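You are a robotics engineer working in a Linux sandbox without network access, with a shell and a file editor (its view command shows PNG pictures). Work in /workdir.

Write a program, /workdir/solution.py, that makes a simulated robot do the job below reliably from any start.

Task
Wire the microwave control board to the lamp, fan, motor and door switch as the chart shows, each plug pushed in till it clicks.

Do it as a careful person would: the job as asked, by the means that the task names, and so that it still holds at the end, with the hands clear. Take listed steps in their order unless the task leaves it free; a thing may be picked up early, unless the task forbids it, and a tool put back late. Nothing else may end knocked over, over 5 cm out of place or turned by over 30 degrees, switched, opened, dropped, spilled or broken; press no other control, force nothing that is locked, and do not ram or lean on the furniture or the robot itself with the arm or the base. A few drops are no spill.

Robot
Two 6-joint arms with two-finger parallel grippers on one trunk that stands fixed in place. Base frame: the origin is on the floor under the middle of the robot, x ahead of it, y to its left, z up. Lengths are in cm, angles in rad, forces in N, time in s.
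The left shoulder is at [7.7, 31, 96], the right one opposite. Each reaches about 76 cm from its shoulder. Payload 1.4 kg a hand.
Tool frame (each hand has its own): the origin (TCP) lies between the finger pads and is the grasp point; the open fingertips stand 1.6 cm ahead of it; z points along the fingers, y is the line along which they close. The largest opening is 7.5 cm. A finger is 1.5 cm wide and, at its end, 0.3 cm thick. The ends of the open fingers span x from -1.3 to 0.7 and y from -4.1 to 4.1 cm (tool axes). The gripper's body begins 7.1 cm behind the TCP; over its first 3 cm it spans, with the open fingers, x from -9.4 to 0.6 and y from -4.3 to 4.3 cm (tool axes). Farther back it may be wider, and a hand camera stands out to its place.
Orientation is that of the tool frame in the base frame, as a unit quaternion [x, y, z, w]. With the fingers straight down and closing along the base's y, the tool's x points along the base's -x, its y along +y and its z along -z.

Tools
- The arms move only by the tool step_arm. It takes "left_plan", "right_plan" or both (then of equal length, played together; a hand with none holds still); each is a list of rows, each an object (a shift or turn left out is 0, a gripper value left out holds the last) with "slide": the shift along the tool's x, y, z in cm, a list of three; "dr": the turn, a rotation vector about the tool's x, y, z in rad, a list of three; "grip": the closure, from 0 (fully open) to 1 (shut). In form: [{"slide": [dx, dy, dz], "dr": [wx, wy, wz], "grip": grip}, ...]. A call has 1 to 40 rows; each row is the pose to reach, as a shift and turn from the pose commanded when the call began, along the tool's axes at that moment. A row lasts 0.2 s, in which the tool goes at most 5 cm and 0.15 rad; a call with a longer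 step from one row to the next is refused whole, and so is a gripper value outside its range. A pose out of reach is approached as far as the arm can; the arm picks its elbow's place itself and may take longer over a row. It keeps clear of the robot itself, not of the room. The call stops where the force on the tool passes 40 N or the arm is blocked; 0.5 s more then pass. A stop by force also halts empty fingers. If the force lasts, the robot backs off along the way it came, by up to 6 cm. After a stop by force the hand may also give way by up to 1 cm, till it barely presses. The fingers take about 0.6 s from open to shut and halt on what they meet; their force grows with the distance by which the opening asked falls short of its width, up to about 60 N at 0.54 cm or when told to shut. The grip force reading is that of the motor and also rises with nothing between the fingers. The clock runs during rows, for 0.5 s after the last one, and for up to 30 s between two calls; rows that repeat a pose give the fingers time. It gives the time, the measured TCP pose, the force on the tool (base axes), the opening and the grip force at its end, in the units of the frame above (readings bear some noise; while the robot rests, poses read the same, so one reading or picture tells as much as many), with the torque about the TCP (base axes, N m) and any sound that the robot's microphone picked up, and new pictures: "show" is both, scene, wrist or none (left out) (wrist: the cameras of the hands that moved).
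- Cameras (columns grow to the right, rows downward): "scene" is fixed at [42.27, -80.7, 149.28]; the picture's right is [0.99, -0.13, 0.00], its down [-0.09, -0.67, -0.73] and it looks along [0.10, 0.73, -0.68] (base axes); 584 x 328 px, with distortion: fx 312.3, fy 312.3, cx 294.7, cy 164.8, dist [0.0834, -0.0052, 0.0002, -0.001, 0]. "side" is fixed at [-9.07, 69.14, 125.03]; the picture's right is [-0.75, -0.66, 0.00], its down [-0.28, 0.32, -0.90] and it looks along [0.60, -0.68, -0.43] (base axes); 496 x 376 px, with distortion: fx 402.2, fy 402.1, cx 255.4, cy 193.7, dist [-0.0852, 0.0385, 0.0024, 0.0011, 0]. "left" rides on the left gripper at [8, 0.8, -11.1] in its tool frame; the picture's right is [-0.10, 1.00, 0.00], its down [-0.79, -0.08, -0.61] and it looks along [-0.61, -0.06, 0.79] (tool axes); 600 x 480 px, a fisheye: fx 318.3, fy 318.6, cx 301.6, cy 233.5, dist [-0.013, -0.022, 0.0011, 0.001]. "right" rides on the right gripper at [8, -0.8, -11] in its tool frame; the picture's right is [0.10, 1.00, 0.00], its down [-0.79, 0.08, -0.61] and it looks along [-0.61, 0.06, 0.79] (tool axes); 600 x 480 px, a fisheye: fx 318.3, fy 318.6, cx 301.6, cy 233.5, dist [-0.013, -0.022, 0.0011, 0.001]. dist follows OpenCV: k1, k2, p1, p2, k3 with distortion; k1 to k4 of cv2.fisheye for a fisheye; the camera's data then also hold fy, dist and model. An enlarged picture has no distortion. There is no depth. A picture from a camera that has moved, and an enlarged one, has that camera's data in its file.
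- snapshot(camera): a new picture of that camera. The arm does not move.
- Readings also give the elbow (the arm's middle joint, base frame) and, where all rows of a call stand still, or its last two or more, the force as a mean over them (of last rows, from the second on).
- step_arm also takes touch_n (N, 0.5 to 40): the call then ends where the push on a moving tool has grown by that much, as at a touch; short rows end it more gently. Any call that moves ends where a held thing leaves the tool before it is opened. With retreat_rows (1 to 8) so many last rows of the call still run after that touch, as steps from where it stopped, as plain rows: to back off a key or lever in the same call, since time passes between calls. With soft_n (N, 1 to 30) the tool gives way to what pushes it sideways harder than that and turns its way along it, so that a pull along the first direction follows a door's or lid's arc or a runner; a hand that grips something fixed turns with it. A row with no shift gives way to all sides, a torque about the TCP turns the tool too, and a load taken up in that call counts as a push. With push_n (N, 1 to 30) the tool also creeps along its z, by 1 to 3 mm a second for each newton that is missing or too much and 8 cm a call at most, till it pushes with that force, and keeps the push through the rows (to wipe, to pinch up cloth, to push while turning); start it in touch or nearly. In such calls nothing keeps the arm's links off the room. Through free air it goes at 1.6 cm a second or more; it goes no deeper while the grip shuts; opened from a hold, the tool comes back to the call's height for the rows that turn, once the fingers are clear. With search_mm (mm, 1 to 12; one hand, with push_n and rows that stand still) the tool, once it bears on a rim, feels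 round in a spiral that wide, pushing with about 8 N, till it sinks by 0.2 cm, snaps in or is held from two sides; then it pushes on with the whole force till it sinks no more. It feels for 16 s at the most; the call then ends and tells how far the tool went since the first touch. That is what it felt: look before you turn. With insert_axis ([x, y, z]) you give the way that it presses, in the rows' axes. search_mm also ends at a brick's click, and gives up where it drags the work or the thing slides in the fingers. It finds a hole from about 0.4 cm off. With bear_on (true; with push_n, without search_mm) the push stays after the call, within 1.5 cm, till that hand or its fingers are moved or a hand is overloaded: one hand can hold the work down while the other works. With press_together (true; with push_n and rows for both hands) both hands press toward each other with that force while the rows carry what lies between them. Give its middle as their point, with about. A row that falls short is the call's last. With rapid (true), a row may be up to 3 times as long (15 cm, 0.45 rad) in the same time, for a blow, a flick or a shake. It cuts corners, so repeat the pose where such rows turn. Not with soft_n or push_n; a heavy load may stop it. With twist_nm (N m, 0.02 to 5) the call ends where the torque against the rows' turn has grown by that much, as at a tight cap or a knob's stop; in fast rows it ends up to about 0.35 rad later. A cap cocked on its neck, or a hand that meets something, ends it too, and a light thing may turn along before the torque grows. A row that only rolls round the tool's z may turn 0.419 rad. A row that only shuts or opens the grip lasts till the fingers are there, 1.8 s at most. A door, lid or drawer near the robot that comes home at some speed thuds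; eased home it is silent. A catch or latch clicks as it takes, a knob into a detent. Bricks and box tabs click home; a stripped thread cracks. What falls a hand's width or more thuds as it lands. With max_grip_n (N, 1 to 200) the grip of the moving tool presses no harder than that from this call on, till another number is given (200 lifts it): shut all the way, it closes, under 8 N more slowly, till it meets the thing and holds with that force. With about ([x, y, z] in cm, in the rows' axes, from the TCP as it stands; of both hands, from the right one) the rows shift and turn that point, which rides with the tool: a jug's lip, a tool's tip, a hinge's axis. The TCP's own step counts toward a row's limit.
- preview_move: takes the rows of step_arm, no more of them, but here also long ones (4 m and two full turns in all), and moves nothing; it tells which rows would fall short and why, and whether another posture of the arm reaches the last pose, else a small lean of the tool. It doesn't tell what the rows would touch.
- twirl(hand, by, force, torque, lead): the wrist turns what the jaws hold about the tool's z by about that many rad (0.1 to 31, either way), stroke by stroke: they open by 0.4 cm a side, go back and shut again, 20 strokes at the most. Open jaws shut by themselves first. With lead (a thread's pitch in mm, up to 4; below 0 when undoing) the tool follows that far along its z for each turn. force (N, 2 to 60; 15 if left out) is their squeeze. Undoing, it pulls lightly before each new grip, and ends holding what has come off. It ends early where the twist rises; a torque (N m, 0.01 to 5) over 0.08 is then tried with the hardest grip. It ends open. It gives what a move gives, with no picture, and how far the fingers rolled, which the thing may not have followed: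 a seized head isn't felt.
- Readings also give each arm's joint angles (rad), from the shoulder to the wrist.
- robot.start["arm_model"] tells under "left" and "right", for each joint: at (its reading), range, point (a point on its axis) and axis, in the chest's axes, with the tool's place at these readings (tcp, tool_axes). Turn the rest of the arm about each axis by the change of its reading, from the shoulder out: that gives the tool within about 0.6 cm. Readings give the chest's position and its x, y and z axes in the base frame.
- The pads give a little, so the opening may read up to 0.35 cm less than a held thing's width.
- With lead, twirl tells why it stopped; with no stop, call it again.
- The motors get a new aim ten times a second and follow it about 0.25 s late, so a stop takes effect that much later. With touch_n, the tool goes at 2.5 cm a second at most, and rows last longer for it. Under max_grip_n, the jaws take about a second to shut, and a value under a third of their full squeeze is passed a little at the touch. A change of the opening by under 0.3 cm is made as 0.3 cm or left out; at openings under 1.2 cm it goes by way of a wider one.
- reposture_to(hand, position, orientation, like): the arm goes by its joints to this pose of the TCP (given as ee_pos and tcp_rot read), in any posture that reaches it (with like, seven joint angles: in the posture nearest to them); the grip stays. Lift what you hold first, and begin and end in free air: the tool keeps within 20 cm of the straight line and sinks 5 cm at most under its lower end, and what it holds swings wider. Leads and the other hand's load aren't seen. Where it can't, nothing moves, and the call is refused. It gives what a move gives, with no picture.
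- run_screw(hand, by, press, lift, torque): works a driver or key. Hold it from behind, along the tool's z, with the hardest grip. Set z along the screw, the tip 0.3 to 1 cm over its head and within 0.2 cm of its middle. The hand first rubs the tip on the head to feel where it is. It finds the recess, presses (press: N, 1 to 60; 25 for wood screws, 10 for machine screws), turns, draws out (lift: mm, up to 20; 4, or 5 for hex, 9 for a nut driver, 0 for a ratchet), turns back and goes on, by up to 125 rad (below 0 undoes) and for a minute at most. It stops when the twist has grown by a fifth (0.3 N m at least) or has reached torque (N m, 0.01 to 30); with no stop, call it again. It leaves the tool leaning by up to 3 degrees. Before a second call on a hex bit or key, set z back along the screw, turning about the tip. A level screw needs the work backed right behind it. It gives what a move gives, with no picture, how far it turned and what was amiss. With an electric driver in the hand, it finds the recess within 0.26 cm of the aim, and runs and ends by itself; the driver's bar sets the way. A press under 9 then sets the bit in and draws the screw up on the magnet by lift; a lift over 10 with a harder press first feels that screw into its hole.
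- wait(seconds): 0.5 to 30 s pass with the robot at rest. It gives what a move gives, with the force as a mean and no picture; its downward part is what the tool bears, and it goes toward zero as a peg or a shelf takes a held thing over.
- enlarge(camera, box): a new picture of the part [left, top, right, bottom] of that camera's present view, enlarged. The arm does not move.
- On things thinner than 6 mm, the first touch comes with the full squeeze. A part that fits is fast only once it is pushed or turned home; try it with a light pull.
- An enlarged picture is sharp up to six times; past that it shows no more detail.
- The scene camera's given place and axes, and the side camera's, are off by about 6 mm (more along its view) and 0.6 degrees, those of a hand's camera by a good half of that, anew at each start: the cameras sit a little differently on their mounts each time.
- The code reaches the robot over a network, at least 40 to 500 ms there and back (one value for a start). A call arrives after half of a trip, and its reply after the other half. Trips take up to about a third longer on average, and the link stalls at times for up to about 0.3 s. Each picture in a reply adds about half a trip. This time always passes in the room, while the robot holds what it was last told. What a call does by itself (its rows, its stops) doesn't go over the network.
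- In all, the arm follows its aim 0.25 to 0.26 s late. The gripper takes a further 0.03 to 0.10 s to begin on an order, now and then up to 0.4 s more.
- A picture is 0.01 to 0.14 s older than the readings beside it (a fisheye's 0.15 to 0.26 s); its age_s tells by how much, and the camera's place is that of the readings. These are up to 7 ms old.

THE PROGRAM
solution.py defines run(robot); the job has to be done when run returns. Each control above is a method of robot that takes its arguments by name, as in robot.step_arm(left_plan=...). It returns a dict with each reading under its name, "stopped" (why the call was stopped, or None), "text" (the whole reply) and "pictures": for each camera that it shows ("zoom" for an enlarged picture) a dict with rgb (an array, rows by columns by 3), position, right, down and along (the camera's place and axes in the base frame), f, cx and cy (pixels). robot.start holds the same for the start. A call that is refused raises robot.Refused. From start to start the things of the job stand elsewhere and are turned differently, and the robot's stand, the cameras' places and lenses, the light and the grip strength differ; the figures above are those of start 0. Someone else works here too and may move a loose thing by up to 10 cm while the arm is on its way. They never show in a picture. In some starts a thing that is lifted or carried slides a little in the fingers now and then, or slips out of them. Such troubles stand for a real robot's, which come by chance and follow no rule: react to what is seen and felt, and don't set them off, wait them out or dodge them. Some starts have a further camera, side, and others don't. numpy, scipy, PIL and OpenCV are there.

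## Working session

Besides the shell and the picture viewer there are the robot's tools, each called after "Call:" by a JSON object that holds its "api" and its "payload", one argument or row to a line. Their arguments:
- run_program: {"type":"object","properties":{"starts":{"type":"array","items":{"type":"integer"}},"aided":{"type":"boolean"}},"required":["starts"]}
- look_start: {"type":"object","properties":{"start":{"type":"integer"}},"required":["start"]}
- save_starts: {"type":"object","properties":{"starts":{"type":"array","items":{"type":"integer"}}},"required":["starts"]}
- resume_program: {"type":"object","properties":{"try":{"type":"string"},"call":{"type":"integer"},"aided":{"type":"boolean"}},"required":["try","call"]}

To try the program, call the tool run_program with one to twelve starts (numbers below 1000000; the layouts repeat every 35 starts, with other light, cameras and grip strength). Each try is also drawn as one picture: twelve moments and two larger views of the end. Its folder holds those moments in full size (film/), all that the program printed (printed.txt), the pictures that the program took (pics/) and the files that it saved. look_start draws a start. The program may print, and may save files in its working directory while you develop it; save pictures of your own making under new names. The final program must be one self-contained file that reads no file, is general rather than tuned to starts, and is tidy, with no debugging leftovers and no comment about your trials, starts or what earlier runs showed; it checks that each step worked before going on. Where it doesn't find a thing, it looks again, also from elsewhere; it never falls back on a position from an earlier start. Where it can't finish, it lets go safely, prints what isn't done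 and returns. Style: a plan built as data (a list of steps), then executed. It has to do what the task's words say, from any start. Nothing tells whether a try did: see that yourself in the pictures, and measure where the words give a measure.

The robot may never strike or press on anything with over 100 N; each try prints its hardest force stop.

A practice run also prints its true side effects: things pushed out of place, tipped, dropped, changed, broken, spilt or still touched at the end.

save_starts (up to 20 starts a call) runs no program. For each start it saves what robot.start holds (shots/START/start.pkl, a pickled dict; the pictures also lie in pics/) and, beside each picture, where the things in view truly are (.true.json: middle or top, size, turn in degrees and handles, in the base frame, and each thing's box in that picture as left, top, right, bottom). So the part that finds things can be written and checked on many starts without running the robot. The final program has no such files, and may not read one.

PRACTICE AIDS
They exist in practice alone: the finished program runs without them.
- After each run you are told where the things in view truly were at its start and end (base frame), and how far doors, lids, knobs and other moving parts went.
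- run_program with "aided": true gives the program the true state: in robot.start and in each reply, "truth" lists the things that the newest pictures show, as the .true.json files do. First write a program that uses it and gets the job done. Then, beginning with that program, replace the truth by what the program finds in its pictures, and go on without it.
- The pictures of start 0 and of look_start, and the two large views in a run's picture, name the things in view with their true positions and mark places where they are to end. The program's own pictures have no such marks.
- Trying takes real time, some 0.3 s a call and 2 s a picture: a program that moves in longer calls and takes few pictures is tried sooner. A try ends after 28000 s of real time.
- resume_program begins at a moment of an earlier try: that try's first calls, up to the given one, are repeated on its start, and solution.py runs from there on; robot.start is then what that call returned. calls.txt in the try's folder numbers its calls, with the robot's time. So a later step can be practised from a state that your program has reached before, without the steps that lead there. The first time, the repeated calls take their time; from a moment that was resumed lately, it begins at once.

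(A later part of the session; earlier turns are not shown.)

```bash
cd /workdir; sed -n 1,420p src/c_job.py
```

```text
# ---------------------------------------------------------------- looking

LYING = TABLE + 0.655                              # height of the middle of a plug on the bench
HOME = 0.75                                        # how deep a plug's nose goes into its socket


def around(plug, margin=0.0):
    """The corners of a box round a plug."""
    return apply(plug, block((-2.9 - margin, 2.3 + margin), both(1.5 + margin), both(1)))


class Bench:
    """What the hand at work has seen of the rig and the harnesses."""

    def __init__(self, robot):
        self.hands = {side: Hand(robot, side) for side in ("left", "right")}
        self.hand = None                           # the hand at work
        self.rig = None
        self.colour = None                         # of the harness being worked on
        self.held = None                           # the pose of its plug in the tool frame
        self.filled = {}                           # the colour of the plug that stands in each socket
        self.spots, self.leads = {}, {}            # by colour: where loose plugs lie, and points along the lead

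    def mouth(self, socket):
        """The pose of a plug whose nose just touches that socket."""
        return self.rig @ shift(FACE - TIP, SOCKETS[socket], HOLE)

    def hidden(self, X):
        """Which points in the camera's frame lie behind the gripper, the held plug or one in a socket."""
        plugs = [inv(self.hand.camera) @ self.mouth(socket) @ shift(HOME) for socket in self.filled]
        plugs += [] if self.held is None else [inv(self.hand.mount) @ self.held]
        return np.any([self.hand.hidden(X), *(PLUG_HULL.covers(T, X) for T in plugs)], axis=0)

    def in_the_open(self, places):
        """Which places are on the bench, with nothing known between them and the camera."""
        back = inv(self.hand.camera)
        X = apply(back, places)
        return ((places[:, 0] > 26) & (places[:, 0] < 82) & (np.abs(places[:, 1]) < 66)
                & ~self.hidden(X) & ~RIG.covers(back @ self.rig, X))

    def see_rig(self):
        """Take a picture and find the rig in it afresh. Tells whether it was seen."""
        hand, T, merit = self.hand, None, 0.0
        view = hand.look()
        if self.rig is not None:
            T = best_pose(RIG, view, [inv(hand.camera) @ self.rig], 0.08, self.hidden)[0]
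            T, merit = fit([(RIG, view)], T, (2, 2, 2, 0.1, 0.1, 0.1), self.hidden, reaches=(7, 5, 4, 3, 2))
        first = merit #D
        found = find_rig(view, hand.camera, self.hidden) if merit < 0.5 else (T, merit)
        if found[1] > merit + 0.08:
            T, merit = found
        unmoved = merit and self.rig is not None and norm(untwist(inv(self.rig) @ hand.camera @ T) * WEIGHTS) < 3
        if merit < (0.33 if unmoved else 0.45) or (hand.camera @ T)[2, 2] < 0.98:
            log('  no rig', round(first, 2), round(merit, 2)) #D
            return False
        self.rig = hand.learn(T, TABLE)
        log('  rig', flat(self.rig), round(first, 2), round(merit, 2), np.degrees(hand.tilt[:2]), round(hand.rise, 2)) #D
        return True

    def places_of(self, view, colour, z=TABLE + 0.2):
        """Where at that height the pixels of that colour lie. In a wide picture a lead is thin, and so pale."""
        v, u = np.nonzero(view.mask(colour, 0.5 if view.lens is None else 0.27))
        return on_plane(self.hand.camera, view.ray(np.c_[u, v][::1 + len(u) // 8000]), z)

    def see_bench(self):
        """Take a picture and find the rig, the loose plugs and the leads in it."""
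        self.see_rig()
        for colour in COLOURS:
            spots = np.reshape(thick_spots(self.hand.view, self.hand.camera, colour, LYING), (-1, 3))
            places = thinned(self.places_of(self.hand.view, colour), 0.5)
            self.spots[colour], self.leads[colour] = spots[self.in_the_open(spots)], places[self.in_the_open(places)]

    def loose_lead(self, colour):
        """The points of a harness that are seen to hang together with its loose plugs."""
        return self.leads[colour][trace(self.leads[colour], self.spots[colour][:2]) < LEAD]

    def lost_at_rig(self, colour):
        """Whether the lead of a loose harness is not seen whole, but ends at the rig's outline."""
        back, lead, plugs = inv(self.hand.camera), self.loose_lead(colour), self.spots[colour][:2]
        along = trace(lead[cdist(lead, plugs).min(axis=1, initial=99) > 2.5], plugs[:1], 1.3)
        steps = 0.7 * np.r_[np.eye(3)[:2], -np.eye(3)[:2]]
        return (along[along < LEAD].max(initial=0) < 0.7 * LEAD
                and any(RIG.covers(back @ self.rig, apply(back, lead + step)).any() for step in steps))

    def draped(self, colour):
        """The stretches of a lead that lie on top of the rig's near end, as from stretches_from."""
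        if not self.lost_at_rig(colour):
            return []
        top = self.rig @ shift(FACE + 1.5, self.hand.sign * SOCKETS[0], 4.8)
        places = self.places_of(self.hand.zoom(apply(top, block(both(4), both(6), both(0)))), colour, top[2, 3])
        return [(T, LEAD / 2, 2.2) for T in thin_stretches(places) if (np.abs(inv(top) @ T)[:2, 3] < (2.5, 3.5)).all()]

    def pinned(self, colour):
        """Whether a loose harness runs under the rig."""
        return self.lost_at_rig(colour) and len(self.draped(colour)) < 2

    def past_end(self, colour, rig):
        """How far beyond the near end of the rig at that pose a loose harness begins; below zero if it is alongside."""
        x, y, _ = apply(inv(rig), self.loose_lead(colour)).T
        return (y[np.abs(x) < 14] * self.hand.sign).min(initial=99) - END

    def uppermost(self, colours):
        """Of two loose harnesses that cross, the upper one; of two that touch, the one whose lead lies at the
        other's plug. None if all lie apart."""
        leads = {colour: self.loose_lead(colour) for colour in colours}
        for a, b in combinations(colours, 2):
            at_plug = {a: gap(leads[a], self.spots[b][:2]), b: gap(leads[b], self.spots[a][:2])}
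            if gap(leads[a], leads[b]) < 0.8 or min(at_plug.values()) < 2.2:
                spans = cdist(leads[a], leads[b]).min(axis=1)
                view = self.hand.zoom(leads[a][spans < spans.min() + 3])
                fine = {colour: thinned(self.places_of(view, colour), 0.12) for colour in (a, b)}
                under = {a: passes_under(fine[a], fine[b]), b: passes_under(fine[b], fine[a])}
                log('  entangled', under, at_plug) #D
                return min((a, b), key=lambda colour: (under[colour], at_plug[colour]))
        return None

    def stretches_from(self, ends):
        """Poses along the harness's lead that head for the nearest of these ends, with how far along the lead each
        lies from it and how much room the other leads and the rest of this one leave there."""
        lead, stretches = self.leads[self.colour], []
        along = trace(lead, ends)
        for T in thin_stretches(self.places_of(self.hand.view, self.colour)):
            if gap(T[:3, 3], lead[along < LEAD]) < 0.5:
                behind, here, ahead = along[cdist(apply(T, np.outer((-1, 0, 1), (1, 0, 0))), lead).argmin(axis=1)]
                room = gap(T[:3, 3], np.r_[self.other_leads(), lead[np.abs(along - here) > 4]])
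                stretches.append((T @ turn(z=np.pi * (ahead > behind)), here, room))
        return stretches

    def other_leads(self):
        """Points on the bench where the other harnesses lie, or over which they hang from their sockets."""
        return np.concatenate([self.tails() * (1, 1, 0) + (0, 0, TABLE),
                               *(points for colour, points in self.leads.items() if colour != self.colour)])

    def tails(self):
        """Points along the plugs that are in and the start of their leads."""
        return np.reshape([apply(self.mouth(socket), (-x, 0, -x * x / 40)) for socket in self.filled for x in range(7)], (-1, 3))

    def crowding(self, plug):
        """Whether something lies where the fingers would close on a plug, and whether another lead runs over it."""
        back, points = inv(self.hand.camera), np.concatenate(list(self.leads.values()))
        x, y, _ = apply(inv(upright(plug)), points[~PLUG_HULL.covers(back @ plug, apply(back, points))]).T
        beside = (np.abs(x + 0.4) < 1.6) & (np.abs(np.abs(y) - 1.6) < 0.6)
        x, y, _ = apply(inv(upright(plug)), self.other_leads()).T
        return beside.sum() > 2, ((np.abs(x - 0.3) < 2) & (np.abs(y) < 0.5)).sum() > 1

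    def see_plugs(self):
        """The poses of the harness's plugs that lie on the bench in the newest picture."""
        hand, plugs = self.hand, []
        for spot in self.spots[self.colour][:4]:
            view = hand.zoom(around(level(*spot)))
            T, merit = find_plug(view, hand.camera, self.colour, spot, hand.hidden)
            log('  spot', spot, round(merit, 2), show(hand.camera @ T) if merit else '') #D
            if merit > 0.5:
                plug = pose((hand.camera @ T)[:3, :3], on_plane(hand.camera, unit(T[:3, 3]), LYING))
                if all(apart(plug, other) > 1.2 for other in plugs):
                    plugs.append(plug)
            if len(plugs) == 2 - list(self.filled.values()).count(self.colour):
                break
        return plugs

    def see_plug(self, view, plug, sway, spread):
        """Fit a plug near that pose in an enlarged picture. Gives its pose in the camera and the fit's merit."""
        hand, model = self.hand, PLUGS[self.colour]
        T = best_pose(model, view, [inv(hand.camera) @ plug], sway, hand.hidden, 8)[0]
        return fit([(model, view)], T, spread, hand.hidden)

    def see_held(self, view):
        """Find how the plug lies in the fingers: as before, unless the picture clearly shows otherwise."""
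        hand = self.hand
        T, merit = fit([(PLUGS[self.colour], view)], inv(hand.mount) @ self.held, [0.02] * 3 + [0.001] * 3, hand.hidden,
                       reaches=(3, 2))
        guesses = [self.held @ shift(-0.85) @ turn(y=slope) @ shift(0.85) for slope in (0, 0.2, -0.2, 0.4, -0.4)]
        moved = max((self.see_plug(view, hand.pose @ guess, 0.04, (0.3, 0.3, 0.3, 0.02, 0.05, 0.02))
                     for guess in guesses[:1 if merit > 0.7 else 5]), key=lambda item: item[1])
        self.merit = f'{merit:.2f}/{moved[1]:.2f}' #D
        if moved[1] > merit + 0.12:
            T, merit = moved
        if merit < 0.6: dbg(view, [(PLUGS[self.colour], T)], 'plug', hand.hidden) #D
        if merit < 0.42 or hand.width < 1.0:
            raise Trouble("the plug is not well between the fingers")
        self.held = hand.mount @ T

    def zoom_socket(self, socket, plug):
        return self.hand.zoom(np.r_[around(plug), apply(self.mouth(socket), [[3, -2, 1], [3, 2, 1]])])

    def refine_rig(self, view):
        """Fit the rig to the newest wide picture and to an enlarged one together."""
        hand = self.hand
        T, merit = fit([(RIG, hand.view), (RIG_CLOSE, view)], inv(hand.camera) @ self.rig, (2, 2, 2, 0.1, 0.1, 0.1),
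                       self.hidden, reaches=(3, 2, 2))
        self.rig = hand.learn(T, TABLE)
        self.rig_merit = merit #D

    def nose(self, socket):
        """The held plug's nose against the middle of that socket's front: depth, aside and up, then its turn."""
        return untwist(shift(-TIP) @ inv(self.mouth(socket)) @ self.hand.pose @ self.held @ shift(TIP))

    def see_nose(self, socket, known=None):
        """See the held plug and the socket in one enlarged picture. Their range comes from a wide picture as well,
        or from knowing that one coordinate of the nose is zero: x when it touches, z when it is in the hole."""
        hand = self.hand
        if known is None and not self.see_rig():
            raise Trouble("the rig is out of sight")
        view = self.zoom_socket(socket, hand.pose @ self.held)
        self.see_held(view)
        if known is None:
            self.refine_rig(view)
            free, merit = self.nose(socket), self.rig_merit #D
        else:
            T = best_pose(RIG_CLOSE, view, [inv(hand.camera) @ self.rig], 0.04, self.hidden, 6)[0]
            T, merit = fit([(RIG_CLOSE, view)], T, (0.3, 0.3, 0.3, 0.002, 0.002, 0.002), self.hidden)
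            if merit < 0.4:
                return self.see_nose(socket)
            self.rig = hand.learn(T, TABLE)
            free = self.nose(socket) #D
            ray = np.array([TIP, 0, 0]) - (inv(self.mouth(socket)) @ hand.camera)[:3, 3]
            self.rig = hand.learn(T @ shift(*ray * self.nose(socket)[known] / ray[known]), TABLE, 0)
        dbg(view, [(RIG_CLOSE, inv(hand.camera) @ self.rig), (PLUGS[self.colour], inv(hand.mount) @ self.held)], 'sock', self.hidden) #D
        log('  nose', known, show(twist(self.nose(socket))), round(free[0], 2), round(merit, 2), self.merit, 'held', show(hold(self.pitch) @ self.held)[[0, 2, 4]], truth(self, socket)) #D
        return self.nose(socket)

    def see_socket(self, socket):
        """How deep a plug of the harness stands in that socket: None if there is none, nan if it can't be told."""
        hand, plug = self.hand, self.mouth(socket) @ shift(HOME - 0.2)
        view = self.zoom_socket(socket, plug)
        body = np.stack(np.meshgrid(np.arange(-1.2, 0.5, 0.2), (-0.4, 0, 0.4), 0.6), axis=-1).reshape(-1, 3)
        painted = sample(view.mask(self.colour), view.project(apply(inv(hand.camera) @ plug, body))[None]).mean()
        if painted < 0.4:
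            log('  socket', socket, 'empty', round(painted, 2), truth(self, socket)) #D
            return None
        self.refine_rig(view)
        plug = self.mouth(socket) @ shift(HOME - 0.2)
        T, merit = self.see_plug(view, plug, 0.03, (0.3, 0.3, 0.3, 0.01, 0.01, 0.01))
        depth, aside, _ = apply(inv(self.mouth(socket)), on_plane(hand.camera, unit(T[:3, 3]), TABLE + HOLE))
        dbg(view, [(RIG_CLOSE, inv(hand.camera) @ self.rig), (PLUGS[self.colour], T)], 'seat', self.hidden) #D
        log('  socket', socket, round(depth, 2), round(aside, 2), 'painted', round(painted, 2), 'merit', round(merit, 2), round(self.rig_merit, 2), truth(self, socket)) #D
        return depth if merit > 0.35 and abs(aside) < 0.3 and depth < HOME + 0.35 else np.nan


# ---------------------------------------------------------------- handling

# Places for a hand on its own side, as (x, y, z, yaw, pitch).
PARK = (28, 45, 97, 0, 0)
RIG_LOOKOUTS = ((40, 12, 93, 0, 0.45), (42, 4, 98, 0, 0.35), (38, 20, 97, -0.3, 0.4), (36, 8, 90, 0, 0.5))
OVERVIEW = (37, 34, 105, 0, 0.28)
LOOKOUTS = ((44, 34, 97, 0, 0.35), (36, 24, 95, 0, 0), (50, 44, 95, 0.1, 0.5), (38, 4, 95, 0, 0.1),
            (52, 24, 95, -0.1, 0.3), (36, 48, 95, 0, 0))

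PITCHES = (0.44, 0.52, 0.6, 0.68)                  # forward tilts of the fingers, the best first
LOW, HIGH = TABLE + 2.8, TABLE + 6.3               # a plug is carried over loose plugs, or over those that are in
GAPE = 3.2                                         # the opening with which the fingers come down round a plug
FLAT = 1.3                                         # the opening reads more on a plug's width, less on its height
PULSES = (25, 28, 31, 31, 34, 34, 37, 40)          # N


def hold(pitch):
    """The tool's pose in the frame of a plug, with the fingertips on the ribs of its body."""
    return shift(-0.85, 0, -0.3) @ turn(y=-pitch) @ DOWN @ shift(-0.65, 0, -1.6)


def seat(plug):
    """The frame in which to grip a plug: level, or tilted with it as far as the fingers can follow."""
    roll = (np.arctan2(plug[2, 1], plug[2, 2]) + np.pi / 2) % np.pi - np.pi / 2
    roll -= np.pi / 2 * np.sign(roll) * on_side(plug)
    slope = np.clip(-np.arcsin(plug[2, 0]), -0.2, 0.5)
    return upright(plug) @ turn(y=slope * (abs(slope) > 0.1)) @ turn(x=roll * (abs(roll) > 0.1))


def on_side(plug):
    return abs(plug[2, 1]) > 1.2 * abs(plug[2, 2])


def pinch(pitch):
    """The tool's pose in the frame of a stretch of lead, with the fingertips on the bench."""
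    return shift(0.85, 0, 0.1) @ hold(pitch)


def other_side(side):
    return "right" if side == "left" else "left"


def hand_balls(sign):
    """The fingers, the room between them, the gripper's body and the camera as balls (x, y, z, radius) in the tool frame."""
    finger = ((0.25, 0.15, 1.2, 0.4), (0, 0.3, 0, 0.6), (-1, 0.3, 0, 0.5), (-0.3, 0.7, -2.5, 1.1), (-3, 0.7, -2.5, 1),
              (-1, 1.2, -5, 1.7), (-5, 1.2, -5, 1.7), (-1, 1, -9, 2.4), (-7, 1, -9, 2.4))
    return np.array([(x, side * (GAPE / 2 + y), z, r) for side in (-1, 1) for x, y, z, r in finger]
                    + [(0.25, 0, 1.2, 0.4), (-0.5, 0, -1, 1.2), (-2.5, 0, -2.5, 1.2), (8.8, 0.9 * sign, -12.1, 2.3),
                       (5, 0, -12.1, 1), (0, 0, -15, 4.5), (0, 0, -22, 4.5)])


class Wiring(Bench):
    """The steps of the job."""

    def __init__(self, robot):
        super().__init__(robot)
        self.faults = (Trouble, robot.Refused, ValueError, IndexError)
        self.found = {}                            # on which side each harness lay, and how hard it is to get at
        self.overlap, self.room = {}, {}           # by side: how far the rig has to slide off a lead, and can slide
        self.home = None                           # where the rig stood before it was slid
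        self.laid = []                             # where the plug in work was put down so far
        self.tried, self.clicked = set(), set()    # the sockets that a plug was set on, and those where it clicked
        self.checked = set()                       # those seen to be in order since anything was last touched

    def use(self, hand):
        if self.hand not in (None, hand):
            self.park()
        self.hand = hand

    def go(self, x, y, z, yaw, pitch):
        """Take the open hand to a place on its own side, well above the bench."""
        hand = self.hand
        rise = [shift(z=86 - hand.pose[2, 3]) @ hand.pose] if hand.pose[2, 3] < 83 else []
        hand.move(*rise, facing(x, y * hand.sign, z, yaw * hand.sign, pitch), stride=4.0, width=OPEN, free=True)

    def park(self):
        self.go(*PARK)

    def prepare(self, side):
        """Calibrate a hand's camera on its fingertips and its readings on the rig."""
        self.use(self.hands[side])
        for y in (14, 24, 6):
            self.go(34, y, 85, 0, 0)
            self.hand.look()
            if self.hand.calibrate():
                break
        self.seek_rig()

    def seek_rig(self):
        for lookout in RIG_LOOKOUTS:
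            self.go(*lookout)
            if self.see_rig():
                return
        raise Trouble(f"the {self.hand.side} hand doesn't find the rig")

    def overlook(self, side):
        """Look over the bench on that side. Gives the harnesses that lie there."""
        self.use(self.hands[side])
        if self.rig is None:
            self.seek_rig()
        self.go(*OVERVIEW)
        self.see_bench()
        return [colour for colour in COLOURS if (self.spots[colour][:1, 1] * self.hand.sign > 0).any()]

    def note(self, side):
        """Note the harnesses on that side, and how they lie against the rig's end."""
        here = self.overlook(side)
        for colour in here:
            x, y, _ = apply(inv(self.rig), self.spots[colour][:2]).mean(axis=0)
            self.found[colour] = (side, np.hypot(x - FACE, abs(y) - END))
        self.room[side] = min((self.past_end(colour, self.rig) for colour in here), default=99)
        self.overlap[side] = max((4 - self.past_end(colour, self.rig) for colour in here if self.pinned(colour)), default=0)
        log('  found', self.found, self.room, self.overlap) #D

    def separate(self, side):
        """Lift the harnesses on that side apart where they cross or touch."""
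        for _ in range(3):
            self.colour = self.uppermost(self.overlook(side))
            if self.colour is None:
                return
            self.attempt(self.hoist, self.rig)

    def free(self, side):
        """Where the rig stands on a harness, slide it off, lay the harness aside and slide the rig back."""
        freed = set()
        for _ in range(6):
            pinned = [colour for colour in self.overlook(side) if self.pinned(colour)]
            if pinned and self.home is None:
                self.home = self.rig
            freed.update(pinned)
            in_the_way = [colour for colour in freed if self.past_end(colour, self.home) < 1.5]
            log('  free', pinned, {colour: round(self.past_end(colour, self.home), 1) for colour in freed}, round(self.slid(), 1)) #D
            if pinned and abs(self.slid()) < 16:
                self.colour = pinned[0]
                way = np.clip(4 - self.past_end(self.colour, self.rig), 3, 19 - abs(self.slid()))
                self.attempt(self.slide_rig, -self.hand.sign * way)
            elif in_the_way:
                self.colour = in_the_way[0]
                self.attempt(self.hoist, self.home)
            else:
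                return self.return_rig()

    def slid(self):
        """How far to the left the rig has been slid."""
        return 0.0 if self.home is None else (inv(self.home) @ self.rig)[1, 3]

    def return_rig(self):
        """Draw the rig back to where it stood."""
        for _ in range(4):
            if abs(self.slid()) < 2:
                self.home = None
                return
            self.use(self.hands["left" if self.slid() < 0 else "right"])
            self.attempt(self.slide_rig, -self.slid())
            self.seek_rig()
        raise Trouble("the rig is not back in its place")

    # -------- choosing

    def suits(self, hand, tool, own=None):
        """Whether the hand reaches this pose and there keeps off the rig and the plugs, but for those by its own."""
        balls = hand_balls(hand.sign)
        centres, radii = apply(tool, balls[:, :3]), balls[:, 3]
        plugs = [spot for spots in self.spots.values() for spot in spots if own is None or norm(spot - own[:3, 3]) > 4]
        room = cdist(np.r_[self.tails(), np.reshape(plugs, (-1, 3))], centres) - radii
        return (room > 0.7).all() and (RIG.distance(apply(inv(self.rig), centres)) > radii + 0.4).all() and hand.reaches(tool)

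    def servers(self, socket):
        """The hands and pitches with which a plug can be put into that socket, the best first."""
        hands = sorted(self.hands.values(), key=lambda hand: -hand.sign * self.mouth(socket)[1, 3])
        servers = [(hand, pitch) for pitch in PITCHES for hand in hands
                   if hand.reaches(self.mouth(socket) @ shift(1) @ hold(pitch))]
        if not servers:
            raise Trouble("the socket is out of reach")
        return servers

    def ways_on(self, plugs, socket):
        """The ways to go on, as (cost, step, plug, hand, pitch): plug it in, move it first (by its upper half, where
        the fingers would catch more) or draw it by its lead."""
```

```bash
cd /workdir; sed -n 420,831p src/c_job.py
```

```text
        the fingers would catch more) or draw it by its lead."""
        ways, servers = [], self.servers(socket)
        for plug in plugs:
            far, (crowded, covered) = apart(plug, self.mouth(socket)) / 200, self.crowding(plug)
            if crowded or covered: log('  crowded', flat(plug), covered) #D
            ways.append((2.4 + far, "drag", plug, None, None))
            for hand, pitch in product(self.hands.values(), PITCHES):
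                if self.suits(hand, seat(plug) @ hold(pitch), plug):
                    cost = pitch + far + 1.5 * covered - hand.sign * plug[1, 3] / 1000
                    ways.append((cost + 1 + 0.2 * crowded, "lift" if crowded else "move", plug, hand, pitch))
                    if not on_side(plug) and not crowded and (hand, pitch) in servers:
                        ways.append((cost, "insert", plug, hand, pitch))
        return ways

    def pinch_for(self, stretches, wanted):
        """Choose where to pinch the lead, about that far along it from a plug, clear of other leads and in the
        camera's view. Gives the hand, the stretch, the tool's pose in its frame and how far along it lies."""
        options = [(abs(along - wanted) + 8 * abs(yaw) + 3 * back + 8 * pitch - 4 * min(room, 2.2) + 30 * (room < 1.3)
                    - 0.2 * abs(stretch[1, 3]) - min(gap(stretch[:3, 3], self.tails()), 8),
                    stretch, turn(z=yaw + np.pi * back) @ pinch(pitch), along)
                   for stretch, along, room in stretches if 3 < along < 26 and room > 0.8
                   for yaw in np.arange(-0.9, 1, 0.3) for back in (0, 1) for pitch in (0.15, 0.3, *PITCHES)]
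        for _, stretch, grasp, along in sorted(options, key=lambda option: option[0]):
            hand = self.hands["left" if stretch[1, 3] > 0 else "right"]
            back = inv(shift(z=1.2) @ stretch @ grasp @ hand.mount)
            sight = apply(back @ stretch, block(both(1), both(1.5), both(0)))
            if not RIG.covers(back @ self.rig, sight).any() and self.suits(hand, shift(z=0.4) @ stretch @ grasp):
                return hand, stretch, grasp, along
        raise Trouble("the lead is out of reach")

    def free_place(self, plug, socket, tail, landings):
        """A clear place on the bench for the plug, with room for that much lead behind it, from which it can be put
        into the socket; and the tool's poses there, by one of the landings (lists of poses against the place).
        A place where it lay before is shunned, since the lead may tip it over there again."""
        others, servers = self.other_leads(), self.servers(socket)
        anchors = [self.mouth(k) for k, colour in self.filled.items() if colour == self.colour]
        options = []
        for x, y, yaw in product(np.arange(36, 62, 2.0), np.arange(-50, 51, 2.0), (0, -0.35, 0.35, -0.8, 0.8, -1.3, 1.3)):
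            place = level(x, y, LYING, heading(self.rig) + yaw)
            line = apply(place, np.outer(np.linspace(2, -tail, 6), (1, 0, 0)))
            if line[-1, 0] > 33 and all(apart(place, a) < 25 for a in anchors) and RIG.distance(apply(inv(self.rig), line)).min() > 3.5:
                again = sum(max(0, 6 - apart(place, old) - 6 * abs(heading(place) - heading(old))) for old in self.laid)
                cost = (1.3 * apart(place, plug) + apart(place, self.mouth(socket)) + 12 * abs(yaw) + 3 * again
                        + 60 / (0.5 + min(gap(line[:4], others), 7)))
                options += [(cost + 15 * i, place, landing) for i, landing in enumerate(landings)]
        for _, place, landing in sorted(options, key=lambda option: option[0]):
            if (all(self.suits(self.hand, place @ tool, plug) for tool in landing[::-1])
                    and any(self.suits(hand, place @ shift(1.5) @ hold(pitch), plug) for hand, pitch in servers[:3])):
                self.laid.append(place)
                return place, [place @ tool for tool in landing]
        raise Trouble("there is no free place for the plug")

    def clear_place(self, stretch, grasp, trail, span, rig):
        """Where to put down a pinched stretch, from which the harness trails that far in that direction, so that it
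        lies clear of the other leads and beside the rig at that pose, with its plugs in reach; and how it trails there."""
        hand, others, options = self.hand, self.other_leads(), []
        for x, y, yaw in product(np.arange(34, 50, 2.0), np.arange(18, 57, 2.0) * hand.sign, np.arange(-0.9, 1, 0.3)):
            end, swing = level(x, y, LYING, yaw) @ shift(span), yaw - np.arctan2(trail[1], trail[0])
            line = np.linspace((x, y, TABLE), apply(end, (2, 0, 0)), 12)
            beside = (apply(inv(rig), line)[:, 1] * hand.sign).min() - END
            if np.abs(line[:, 1]).max() < 58:
                cost = (0.2 * norm(line[0] - stretch[:3, 3]) + 8 * yaw ** 2 + 3 * abs(swing) + 0.6 * apart(end, rig)
                        + 90 / (0.5 + min(gap(line, others), 9)) + 4 * max(0, 9 - beside))
                options.append((cost, level(x, y, TABLE + 0.2, heading(stretch) + swing), end))
        for _, place, end in sorted(options, key=lambda option: option[0]):
            if hand.reaches(end @ hold(0.6)) and all(self.suits(hand, shift(*way) @ place @ grasp)
                                                     for way in ((0, 0, 0), 6 * end[:3, 0] + (0, 0, 14))):
                return place, end[:3, 0]
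        raise Trouble("there is no free place for the harness")

    # -------- moving plugs

    def survey(self, side):
        """Look for the harness's loose plugs from one place after another, first where one was last put down.
        If none is found, end where most of its lead shows."""
        tour, seen = [(name, lookout) for name in (side, other_side(side)) for lookout in LOOKOUTS], []
        if self.laid:
            x, y, _ = self.laid[-1][:3, 3]
            tour.insert(0, (self.hand.side, (min(x - 6, 46), max(y * self.hand.sign, 2), 93, 0, 0.15)))
        for name, lookout in tour:
            self.use(self.hands[name])
            self.go(*lookout)
            self.see_bench()
            plugs = self.see_plugs()
            if plugs:
                return plugs
            seen.append(len(self.leads[self.colour]))
        name, lookout = tour[np.argmax(seen)]
        self.use(self.hands[name])
        self.go(*lookout)
        self.see_bench()
        return []

    def pick(self, plug, pitch, shallow=False):
        """Come down on a plug by sight and close the fingers on it; if shallow, on its upper half only."""
        hand, frame, grasp = self.hand, seat(plug), shift(z=0.35 * shallow) @ hold(pitch)
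        self.pitch = pitch #D
        hand.move(frame @ shift(z=9) @ grasp, width=GAPE - 0.7 * (shallow or abs(frame[2, 1]) > 0.3), free=True)
        for up, sway in ((4, 0.1), (1.2, 0.05), (0, 0.04), (0, 0.04), (0, 0.04)):
            hand.settle(frame @ shift(z=up) @ grasp, 0.3 if up else 0.12)
            view = hand.zoom(around(plug, 0.2 + 0.4 * up))
            T, merit = self.see_plug(view, plug, sway, (1, 1, 1, 0.05, 0.05, 0.1))
            for spot in thick_spots(view, hand.camera, self.colour, plug[2, 3]) if merit < 0.6 else ():
                if norm(spot - plug[:3, 3]) < 3.5:
                    found = find_plug(view, hand.camera, self.colour, spot, hand.hidden, heading(plug) + np.array([-0.2, 0, 0.2]))
                    T, merit = max((T, merit), found, key=lambda item: item[1])
            if merit < 0.7: dbg(view, [(PLUGS[self.colour], T)], 'plug', hand.hidden) #D
            if merit < 0.45:
                raise Trouble("the plug isn't where it was")
            hand.learn(T, plug[2, 3], 0)
            plug = hand.camera @ T
            swing = norm(rotvec(frame[:3, :3].T @ seat(plug)[:3, :3]))
            frame = seat(plug) if swing < 0.6 else upright(plug) @ inv(upright(frame)) @ frame
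            miss = grasp @ inv(hand.pose) @ frame
            log('  down', up, flat(plug), tilt(plug), 'miss', show(miss), round(merit, 2), hand.nudges) #D
            if not up and (np.abs(miss[:3, 3]) < (0.25, 0.4, 0.17)).all():
                break
        if norm(miss[:3, 3]) > 0.8:
            raise Trouble("the hand doesn't get down to the plug")
        hand.grip(0)
        slope = np.arcsin(frame[:3, 2] @ plug[:3, 0])
        self.held = inv(grasp) @ shift(miss[0, 3], 0, miss[2, 3]) @ turn(y=rotvec(miss[:3, :3])[1] - slope * (abs(slope) > 0.1))
        log('  gripped', hand.width) #D
        if not 1.0 < hand.width < 1.65:
            raise Trouble("the fingers didn't close on the plug")

    def way_round(self, start, end):
        """Poses on the bench that lead from the start closely round the rig's corners to the end."""
        ends = apply(inv(self.rig), [start[:3, 3], end[:3, 3]])[:, :2]
        out = 26.5 * np.sign(max(ends[:, 1], key=abs))
        front, back = (FACE - 4, out), (9, out)

        def cost(corners):
            points = np.array([ends[0], *corners, ends[1]])
            x, y = np.linspace(points[:-1], points[1:], 30).T
            inside = np.min([x - front[0], back[0] - x, abs(out) - np.abs(y)], axis=0).clip(0)
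            return norm(np.diff(points, axis=0), axis=1) @ (1 + 20 * inside.mean(axis=1))

        corners = [self.rig @ shift(*corner) for corner in min([(), (front,), (back,), (back, front)], key=cost)]
        return [level(*T[:2, 3], LYING, heading(T)) for T in (start, *corners, end)]

    def carry(self, goal):
        """Take the held plug round the rig to over a pose. It goes low, which keeps the harness flat, unless there
        are plugs to pass. With its other end in, it goes high, so that the lead sweeps nothing along."""
        hand = self.hand
        start, *way = self.way_round(hand.pose @ self.held, goal)
        ends = sorted(apply(inv(self.rig), [start[:3, 3], goal[:3, 3]])[:, 1])
        second = self.colour in self.filled.values()
        height = HIGH if second or any(ends[0] - 5 < SOCKETS[k] < ends[1] + 5 for k in self.filled) else LOW
        rising = blend(start, way[0], 0.3 if second or len(way) == 1 else 0.6)
        stops = [(start, LOW), *((T, height + 4 * second) for T in (rising, *way)), (goal, max(height, goal[2, 3] + 0.8))]
        hand.move(*(shift(z=z - T[2, 3]) @ T @ inv(self.held) for T, z in stops))

    def let_go(self):
        hand = self.hand
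        hand.relax()
        hand.grip(min(max(2.6, hand.width + 1.2), OPEN))
        self.held = None
        hand.move(hand.pose @ shift(z=-2), shift(z=4) @ hand.pose @ shift(z=-2), stride=1.5)

    def lay(self, socket):
        """Put the held plug down at a better place. One that lay on its side is first rolled right over in the air,
        the way it leaned, so that the twist that stays in its lead helps it to fall flat."""
        hand, plug = self.hand, self.hand.pose @ self.held
        sense = np.sign(plug[2, 1]) if abs(plug[2, 1]) > 0.1 else (-1) ** len(self.laid)
        stages = [[(2.5, 0), (0.1, 0)]]
        if hand.width < FLAT:
            stages = [[(6, 0.3 * s), (6, 1.52 * s), (4, 1.08 * s), (0.8, 1.08 * s)] for s in (sense, -sense)]
        landings = [[shift(z=z) @ turn(x=roll) @ inv(self.held) for z, roll in stage] for stage in stages]
        place, (*way, down) = self.free_place(plug, socket, 3, landings)
        log('  lay', flat(place), tilt(down @ self.held)[0]) #D
        self.carry(place)
        hand.move(*way)
        hand.settle(down, 0.25)
        self.let_go()

    def pinch_lead(self, stretch, grasp):
        """Come down on a stretch of the lead by sight and close the fingers on it. Gives where it was."""
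        hand = self.hand
        hand.move(shift(z=9) @ stretch @ grasp, width=2.4, free=True)
        for up in (3.5, 1.2):
            hand.settle(shift(z=up) @ stretch @ grasp, 0.25)
            seen = [T for T in thin_stretches(self.places_of(hand.zoom(around(stretch, 1)), self.colour, stretch[2, 3]))
                    if apart(T, stretch) < 2.5 and abs(T[:3, 0] @ stretch[:3, 0]) > 0.7]
            if not seen:
                raise Trouble("the lead isn't where it was")
            nearest = min(seen, key=lambda T: apart(T, stretch))
            stretch = level(*(nearest @ shift((inv(nearest) @ stretch)[0, 3]))[:3, 3], heading(stretch))
            log('  lead', up, flat(stretch)) #D
        for up in (0.1, -0.35, -0.75, -1.1):
            hand.move(shift(z=up) @ stretch @ grasp, stride=0.7)
            if hand.force[2] > 6:
                break
        hand.grip(0)
        log('  pinched', up, hand.width, show(inv(stretch @ grasp) @ hand.pose)[:3], hand.force); hand.look() #D
        if hand.width > 0.6:
            raise Trouble("the fingers caught more than the lead")
        return stretch

    def drag(self, plug, socket):
        """Pinch the lead near a plug that can't be picked up, and draw the plug to a better place."""
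        hand, stretch, grasp, along = self.pinch_for(self.stretches_from([plug[:3, 3]]), 6)
        self.use(hand)
        goal, _ = self.free_place(plug, socket, along, [[shift(-along) @ grasp]])
        log('  drag', hand.side, flat(stretch), show(grasp @ inv(pinch(0)))[3:], 'to', flat(goal), round(along, 1)) #D
        stretch = self.pinch_lead(stretch, grasp)
        way = [shift(z=2.2) @ T for T in self.way_round(stretch, goal @ shift(4 - along))] + [goal @ shift(-along, 0, 0.4)]
        hand.move(*(T @ grasp for T in way), stride=1.5)
        log('  dragged', hand.width, show(inv(way[-1] @ grasp) @ hand.pose)[:3], hand.force); hand.look() #D
        self.let_go()

    def hoist(self, rig):
        """Pinch the lead far from its plugs, lift it till they hang free and lay it down clear of the rig at that pose."""
        plugs = self.spots[self.colour][:2]
        hand, stretch, grasp, along = self.pinch_for(self.draped(self.colour) or self.stretches_from(plugs), LEAD / 2)
        self.use(hand)
        trail = unit((plugs.mean(axis=0) - stretch[:3, 3]) * (1, 1, 0))
        goal, behind = self.clear_place(stretch, grasp, trail, max(along, LEAD - along) - 1.3, rig)
        log('  hoist', self.colour, flat(stretch), show(grasp @ inv(pinch(0)))[3:], 'to', flat(goal), round(along, 1), 'plugs to', (goal[:3, 3] + 17.2 * behind)[:2]) #D
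        stretch = self.pinch_lead(stretch, grasp)
        up = [shift(*ahead * trail + (0, 0, z)) @ stretch for ahead, z in ((0, 5), (4, 12), (5, 21))]
        down = [shift(*ahead * behind + (0, 0, z)) @ goal for ahead, z in ((8, 21), (9, 14), (5, 7), (0, 0.6))]
        hand.move(*(T @ grasp for T in up + down), stride=1.5)
        log('  landed', hand.width, show(inv(down[-1] @ grasp) @ hand.pose)[:3], hand.force) #D
        self.let_go()

    def slide_rig(self, way):
        """Lift the rig's near end by its last socket, and slide the rig that far to the left."""
        hand, lift = self.hand, 0.05
        handle = shift(FACE + 2.05, hand.sign * SOCKETS[0], 2.8)
        pitch = next((p for p in PITCHES if all(hand.reaches(self.rig @ shift(0, y) @ handle @ hold(p)) for y in (0, way))), PITCHES[-1])
        hand.move(shift(z=9) @ self.rig @ handle @ hold(pitch), width=4.5, free=True)
        for up in (3.5, 0):
            if not self.see_rig():
                raise Trouble("the rig is out of sight")
            hand.settle(shift(z=up) @ self.rig @ handle @ hold(pitch), 0.25)
        self.checked.clear()
        hand.grip(0)
        log('  slide', round(way, 1), pitch, hand.width, hand.force) #D
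        if not 2.0 < hand.width < 2.6:
            raise Trouble("the fingers didn't close on the socket")
        foot = self.rig @ shift(0, -hand.sign * END)
        grasp = inv(foot) @ hand.pose
        stops = [(0, lift / 2), *((y, lift) for y in np.linspace(0, way, 2 + int(abs(way) / 2.5))), (way, lift / 2), (way, 0)]
        try:
            hand.haul([foot @ shift(0, y) @ turn(x=hand.sign * angle) @ grasp for y, angle in stops])
        finally:
            self.rig = self.rig @ shift(0, (inv(foot) @ hand.pose)[1, 3] - grasp[1, 3])
            hand.relax()
            self.let_go()

    # -------- plugging in

    def press_home(self, socket):
        """Push the plug in by short, ever firmer pulses, keeping it square, till it clicks. Bearing down keeps the
        rig from sliding. Tells whether the nose stands in the hole."""
        hand, clicks, lean = self.hand, self.hand.clicks, np.zeros(3)
        for forward in PULSES:
            depth, aside, up, *slant = self.nose(socket)
            lean = np.clip(lean - 0.5 * np.array(slant), -0.06, 0.06)
            square = self.mouth(socket) @ shift(TIP + depth) @ turn(*lean) @ shift(-TIP)
            force = forward * self.rig[:3, :3] @ (1, -aside, -0.35 - abs(SOCKETS[socket]) / 70 - up)
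            hand.push(hand.nearest(square @ inv(self.held), hand.q), [0.6 * force, force, force, 0.6 * force, 6 * self.rig[:3, 0]])
            log('  pulse', forward, np.degrees(lean).round(1), heard(hand.reply), show(twist(self.nose(socket)))) #D
            if hand.clicks > clicks:
                self.clicked.add(socket)
                return True
            if abs(self.nose(socket)[2]) > 1.2:
                self.see_nose(socket)
                return False
            depth, aside, up = self.see_nose(socket, 2)[:3]
            if not -0.2 < depth < HOME + 0.35 or abs(aside) > 0.25 or abs(up) > 0.4:
                return False
        return True

    def insert(self, socket, pitch):
        """Bring the held plug to the socket, set it on till it is seen to stand in the hole, and push it home."""
        hand, offset = self.hand, np.zeros(2)
        hand.move(shift(z=2) @ hand.pose)
        self.see_held(hand.zoom(around(hand.pose @ self.held)))
        log('  held', show(hold(pitch) @ self.held), hand.width, self.merit) #D
        self.carry(self.mouth(socket) @ shift(-4.5))
        for short in (1.3, 0.5):
            self.see_nose(socket)
            slid = untwist(hold(pitch) @ self.held)
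            if slid[0] < -0.45 or norm(slid[:3]) > 0.8 or abs(slid[4]) > 0.25:
                raise Trouble("the plug has slid in the fingers")
            hand.settle(self.mouth(socket) @ shift(-short) @ inv(self.held), 0.2 * short, self.rig[:3, 0])
        self.see_nose(socket)
        self.tried.add(socket)
        for _ in range(8):
            axis = self.rig[:3, 0]
            hand.settle(self.mouth(socket) @ shift(-0.2, *offset) @ inv(self.held), 0.07, axis)
            log(' peck', offset, hand.nudges, self.nose(socket)[:3]) #D
            hand.push(hand.q, [force * axis for force in (1, 1, 2, 2, 4, 4)])
            miss = self.see_nose(socket, 0)[1:3] - (0, 0.04)
            if norm(miss) < 0.27 and self.press_home(socket):
                return self.let_go()
            hand.push(hand.q, [2 * axis, 0 * axis])
            hand.move(*(self.mouth(socket) @ shift(-0.7, *at) @ inv(self.held) for at in (self.nose(socket)[1:3], offset)), stride=0.5)
            offset = np.clip(offset - 0.5 * miss, -0.3, 0.3)
        raise Trouble("the plug doesn't find the hole")

    def push_again(self, socket, depth):
        """Take a fresh hold of a plug that stands half in, and push it home."""
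        hand, pitch = self.servers(socket)[0]
        if hand is not self.hand:
            self.use(hand)
            depth = self.inspect(socket) or depth
        self.pick(self.mouth(socket) @ shift(depth), pitch)
        try:
            self.see_nose(socket)
            self.press_home(socket)
        finally:
            self.let_go()

    def inspect(self, socket):
        """Look how deep a plug of the harness stands in the socket, if need be from several sides."""
        x, y, _ = self.mouth(socket)[:3, 3]
        if not self.hand.reaches(facing(x - 6, y, 86, 0, 0.3)):
            self.use(self.servers(socket)[0][0])
        self.filled[socket], depth = self.colour, np.nan
        for back, aside, z in ((6, 0, 86), (3, 4, 88), (8, -4, 85), (0, 0, 90)):
            self.go(x - back, y * self.hand.sign + aside, z, 0, 0.3)
            if self.see_rig():
                depth = self.see_socket(socket)
                if depth is None:
                    del self.filled[socket]
                    self.clicked.discard(socket)
                if depth is None or not np.isnan(depth):
                    return depth
        if socket not in self.clicked:
            raise Trouble("the socket can't be seen well")
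        return HOME

    def stray_end(self):
        """Where the lead is last seen on its way to a plug that isn't on the open bench."""
        lead = self.leads[self.colour]
        anchors = [self.mouth(k)[:3, 3] for k, colour in self.filled.items() if colour == self.colour]
        traces = [trace(lead, [start]) for start in anchors or lead[np.argsort(lead[:, 0])][::12]]
        along = max(traces, key=lambda along: (along < LEAD).sum(), default=np.zeros(0))
        if (along < LEAD).sum() < 10:
            raise Trouble("the harness is not in sight")
        return level(*lead[np.where(along < LEAD, along, 0).argmax()])

    def fetch(self, socket, side, failed):
        """Find the harness's loose plugs and take the best way on, shunning those that failed on them before."""
        def cost(way):
            alike = [old for old in failed if old[1] == way[1] and apart(old[2], way[2]) < 1.5]
            return way[0] + sum(0.45 + 0.2 * (old[3:] == way[3:]) for old in alike)

        plugs = self.survey(side)
        if not plugs:
            return self.drag(self.stray_end(), socket)
        way = min(self.ways_on(plugs, socket), key=cost)
        _, step, plug, hand, pitch = way
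        log(' take', step, hand and hand.side, flat(plug), tilt(plug), pitch) #D
        failed.append(way)
        if step == "drag":
            return self.drag(plug, socket)
        self.use(hand)
        self.pick(plug, pitch, step == "lift")
        if step == "insert" and hand.width > FLAT:
            return self.insert(socket, pitch)
        self.lay(socket)

    def put_back(self, socket):
        """Draw a plug that is still held in the air back from the rig and lay it on the bench."""
        hand = self.hand
        if self.held is not None and hand.width > 0.9 and (hand.pose @ self.held)[2, 3] > LYING + 1:
            hand.move(hand.pose @ self.held @ shift(-4) @ inv(self.held), stride=1.5)
            self.lay(socket)

    def drop_off(self):
        """Lower what the hand still holds to the bench, open the fingers and raise them."""
        hand = self.hand
        if hand.width < 1.75 and hand.pose[2, 3] > TABLE + 4 and RIG.distance(apply(inv(self.rig), hand.pose[:3, 3:].T)) > 3:
            hand.move(shift(z=TABLE + 2.5 - hand.pose[2, 3]) @ hand.pose, stride=1.5)
        if hand.pose[2, 3] < 84 or hand.width < 2:
            self.let_go()

    def attempt(self, step, *arguments, socket=None):
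        """Run a step and give its result. If it fails, say so and leave the hand empty and free."""
        try:
            return step(*arguments)
        except self.faults as fault:
            if not isinstance(fault, Trouble): log(traceback.format_exc()) #D
            print(f"{self.colour} harness: {fault}")
        for remedy in (lambda: self.put_back(socket), self.drop_off):
            try:
                remedy()
            except self.faults as fault:
                print("while letting go:", fault)
        self.held = None

    def advance(self, socket, side, failed):
        """Do the next thing that the socket needs. Tells whether its plug was seen to be home."""
        depth = self.inspect(socket) if socket in self.tried else None
        if depth is None:
            self.tried.discard(socket)
            self.fetch(socket, side, failed)
        elif depth < HOME - (0.3 if socket in self.clicked else 0.1):
            self.push_again(socket, depth)
        else:
            return True
        return False

    def connect(self, colour, socket, side):
        """See to it that a plug of that colour is home in that socket."""
        self.colour, self.laid, failed = colour, [], []
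        if not any(self.attempt(self.advance, socket, side, failed, socket=socket) for _ in range(16)):
            raise Trouble(f"the {colour} plug is not home in socket {socket + 1} from the left")
```

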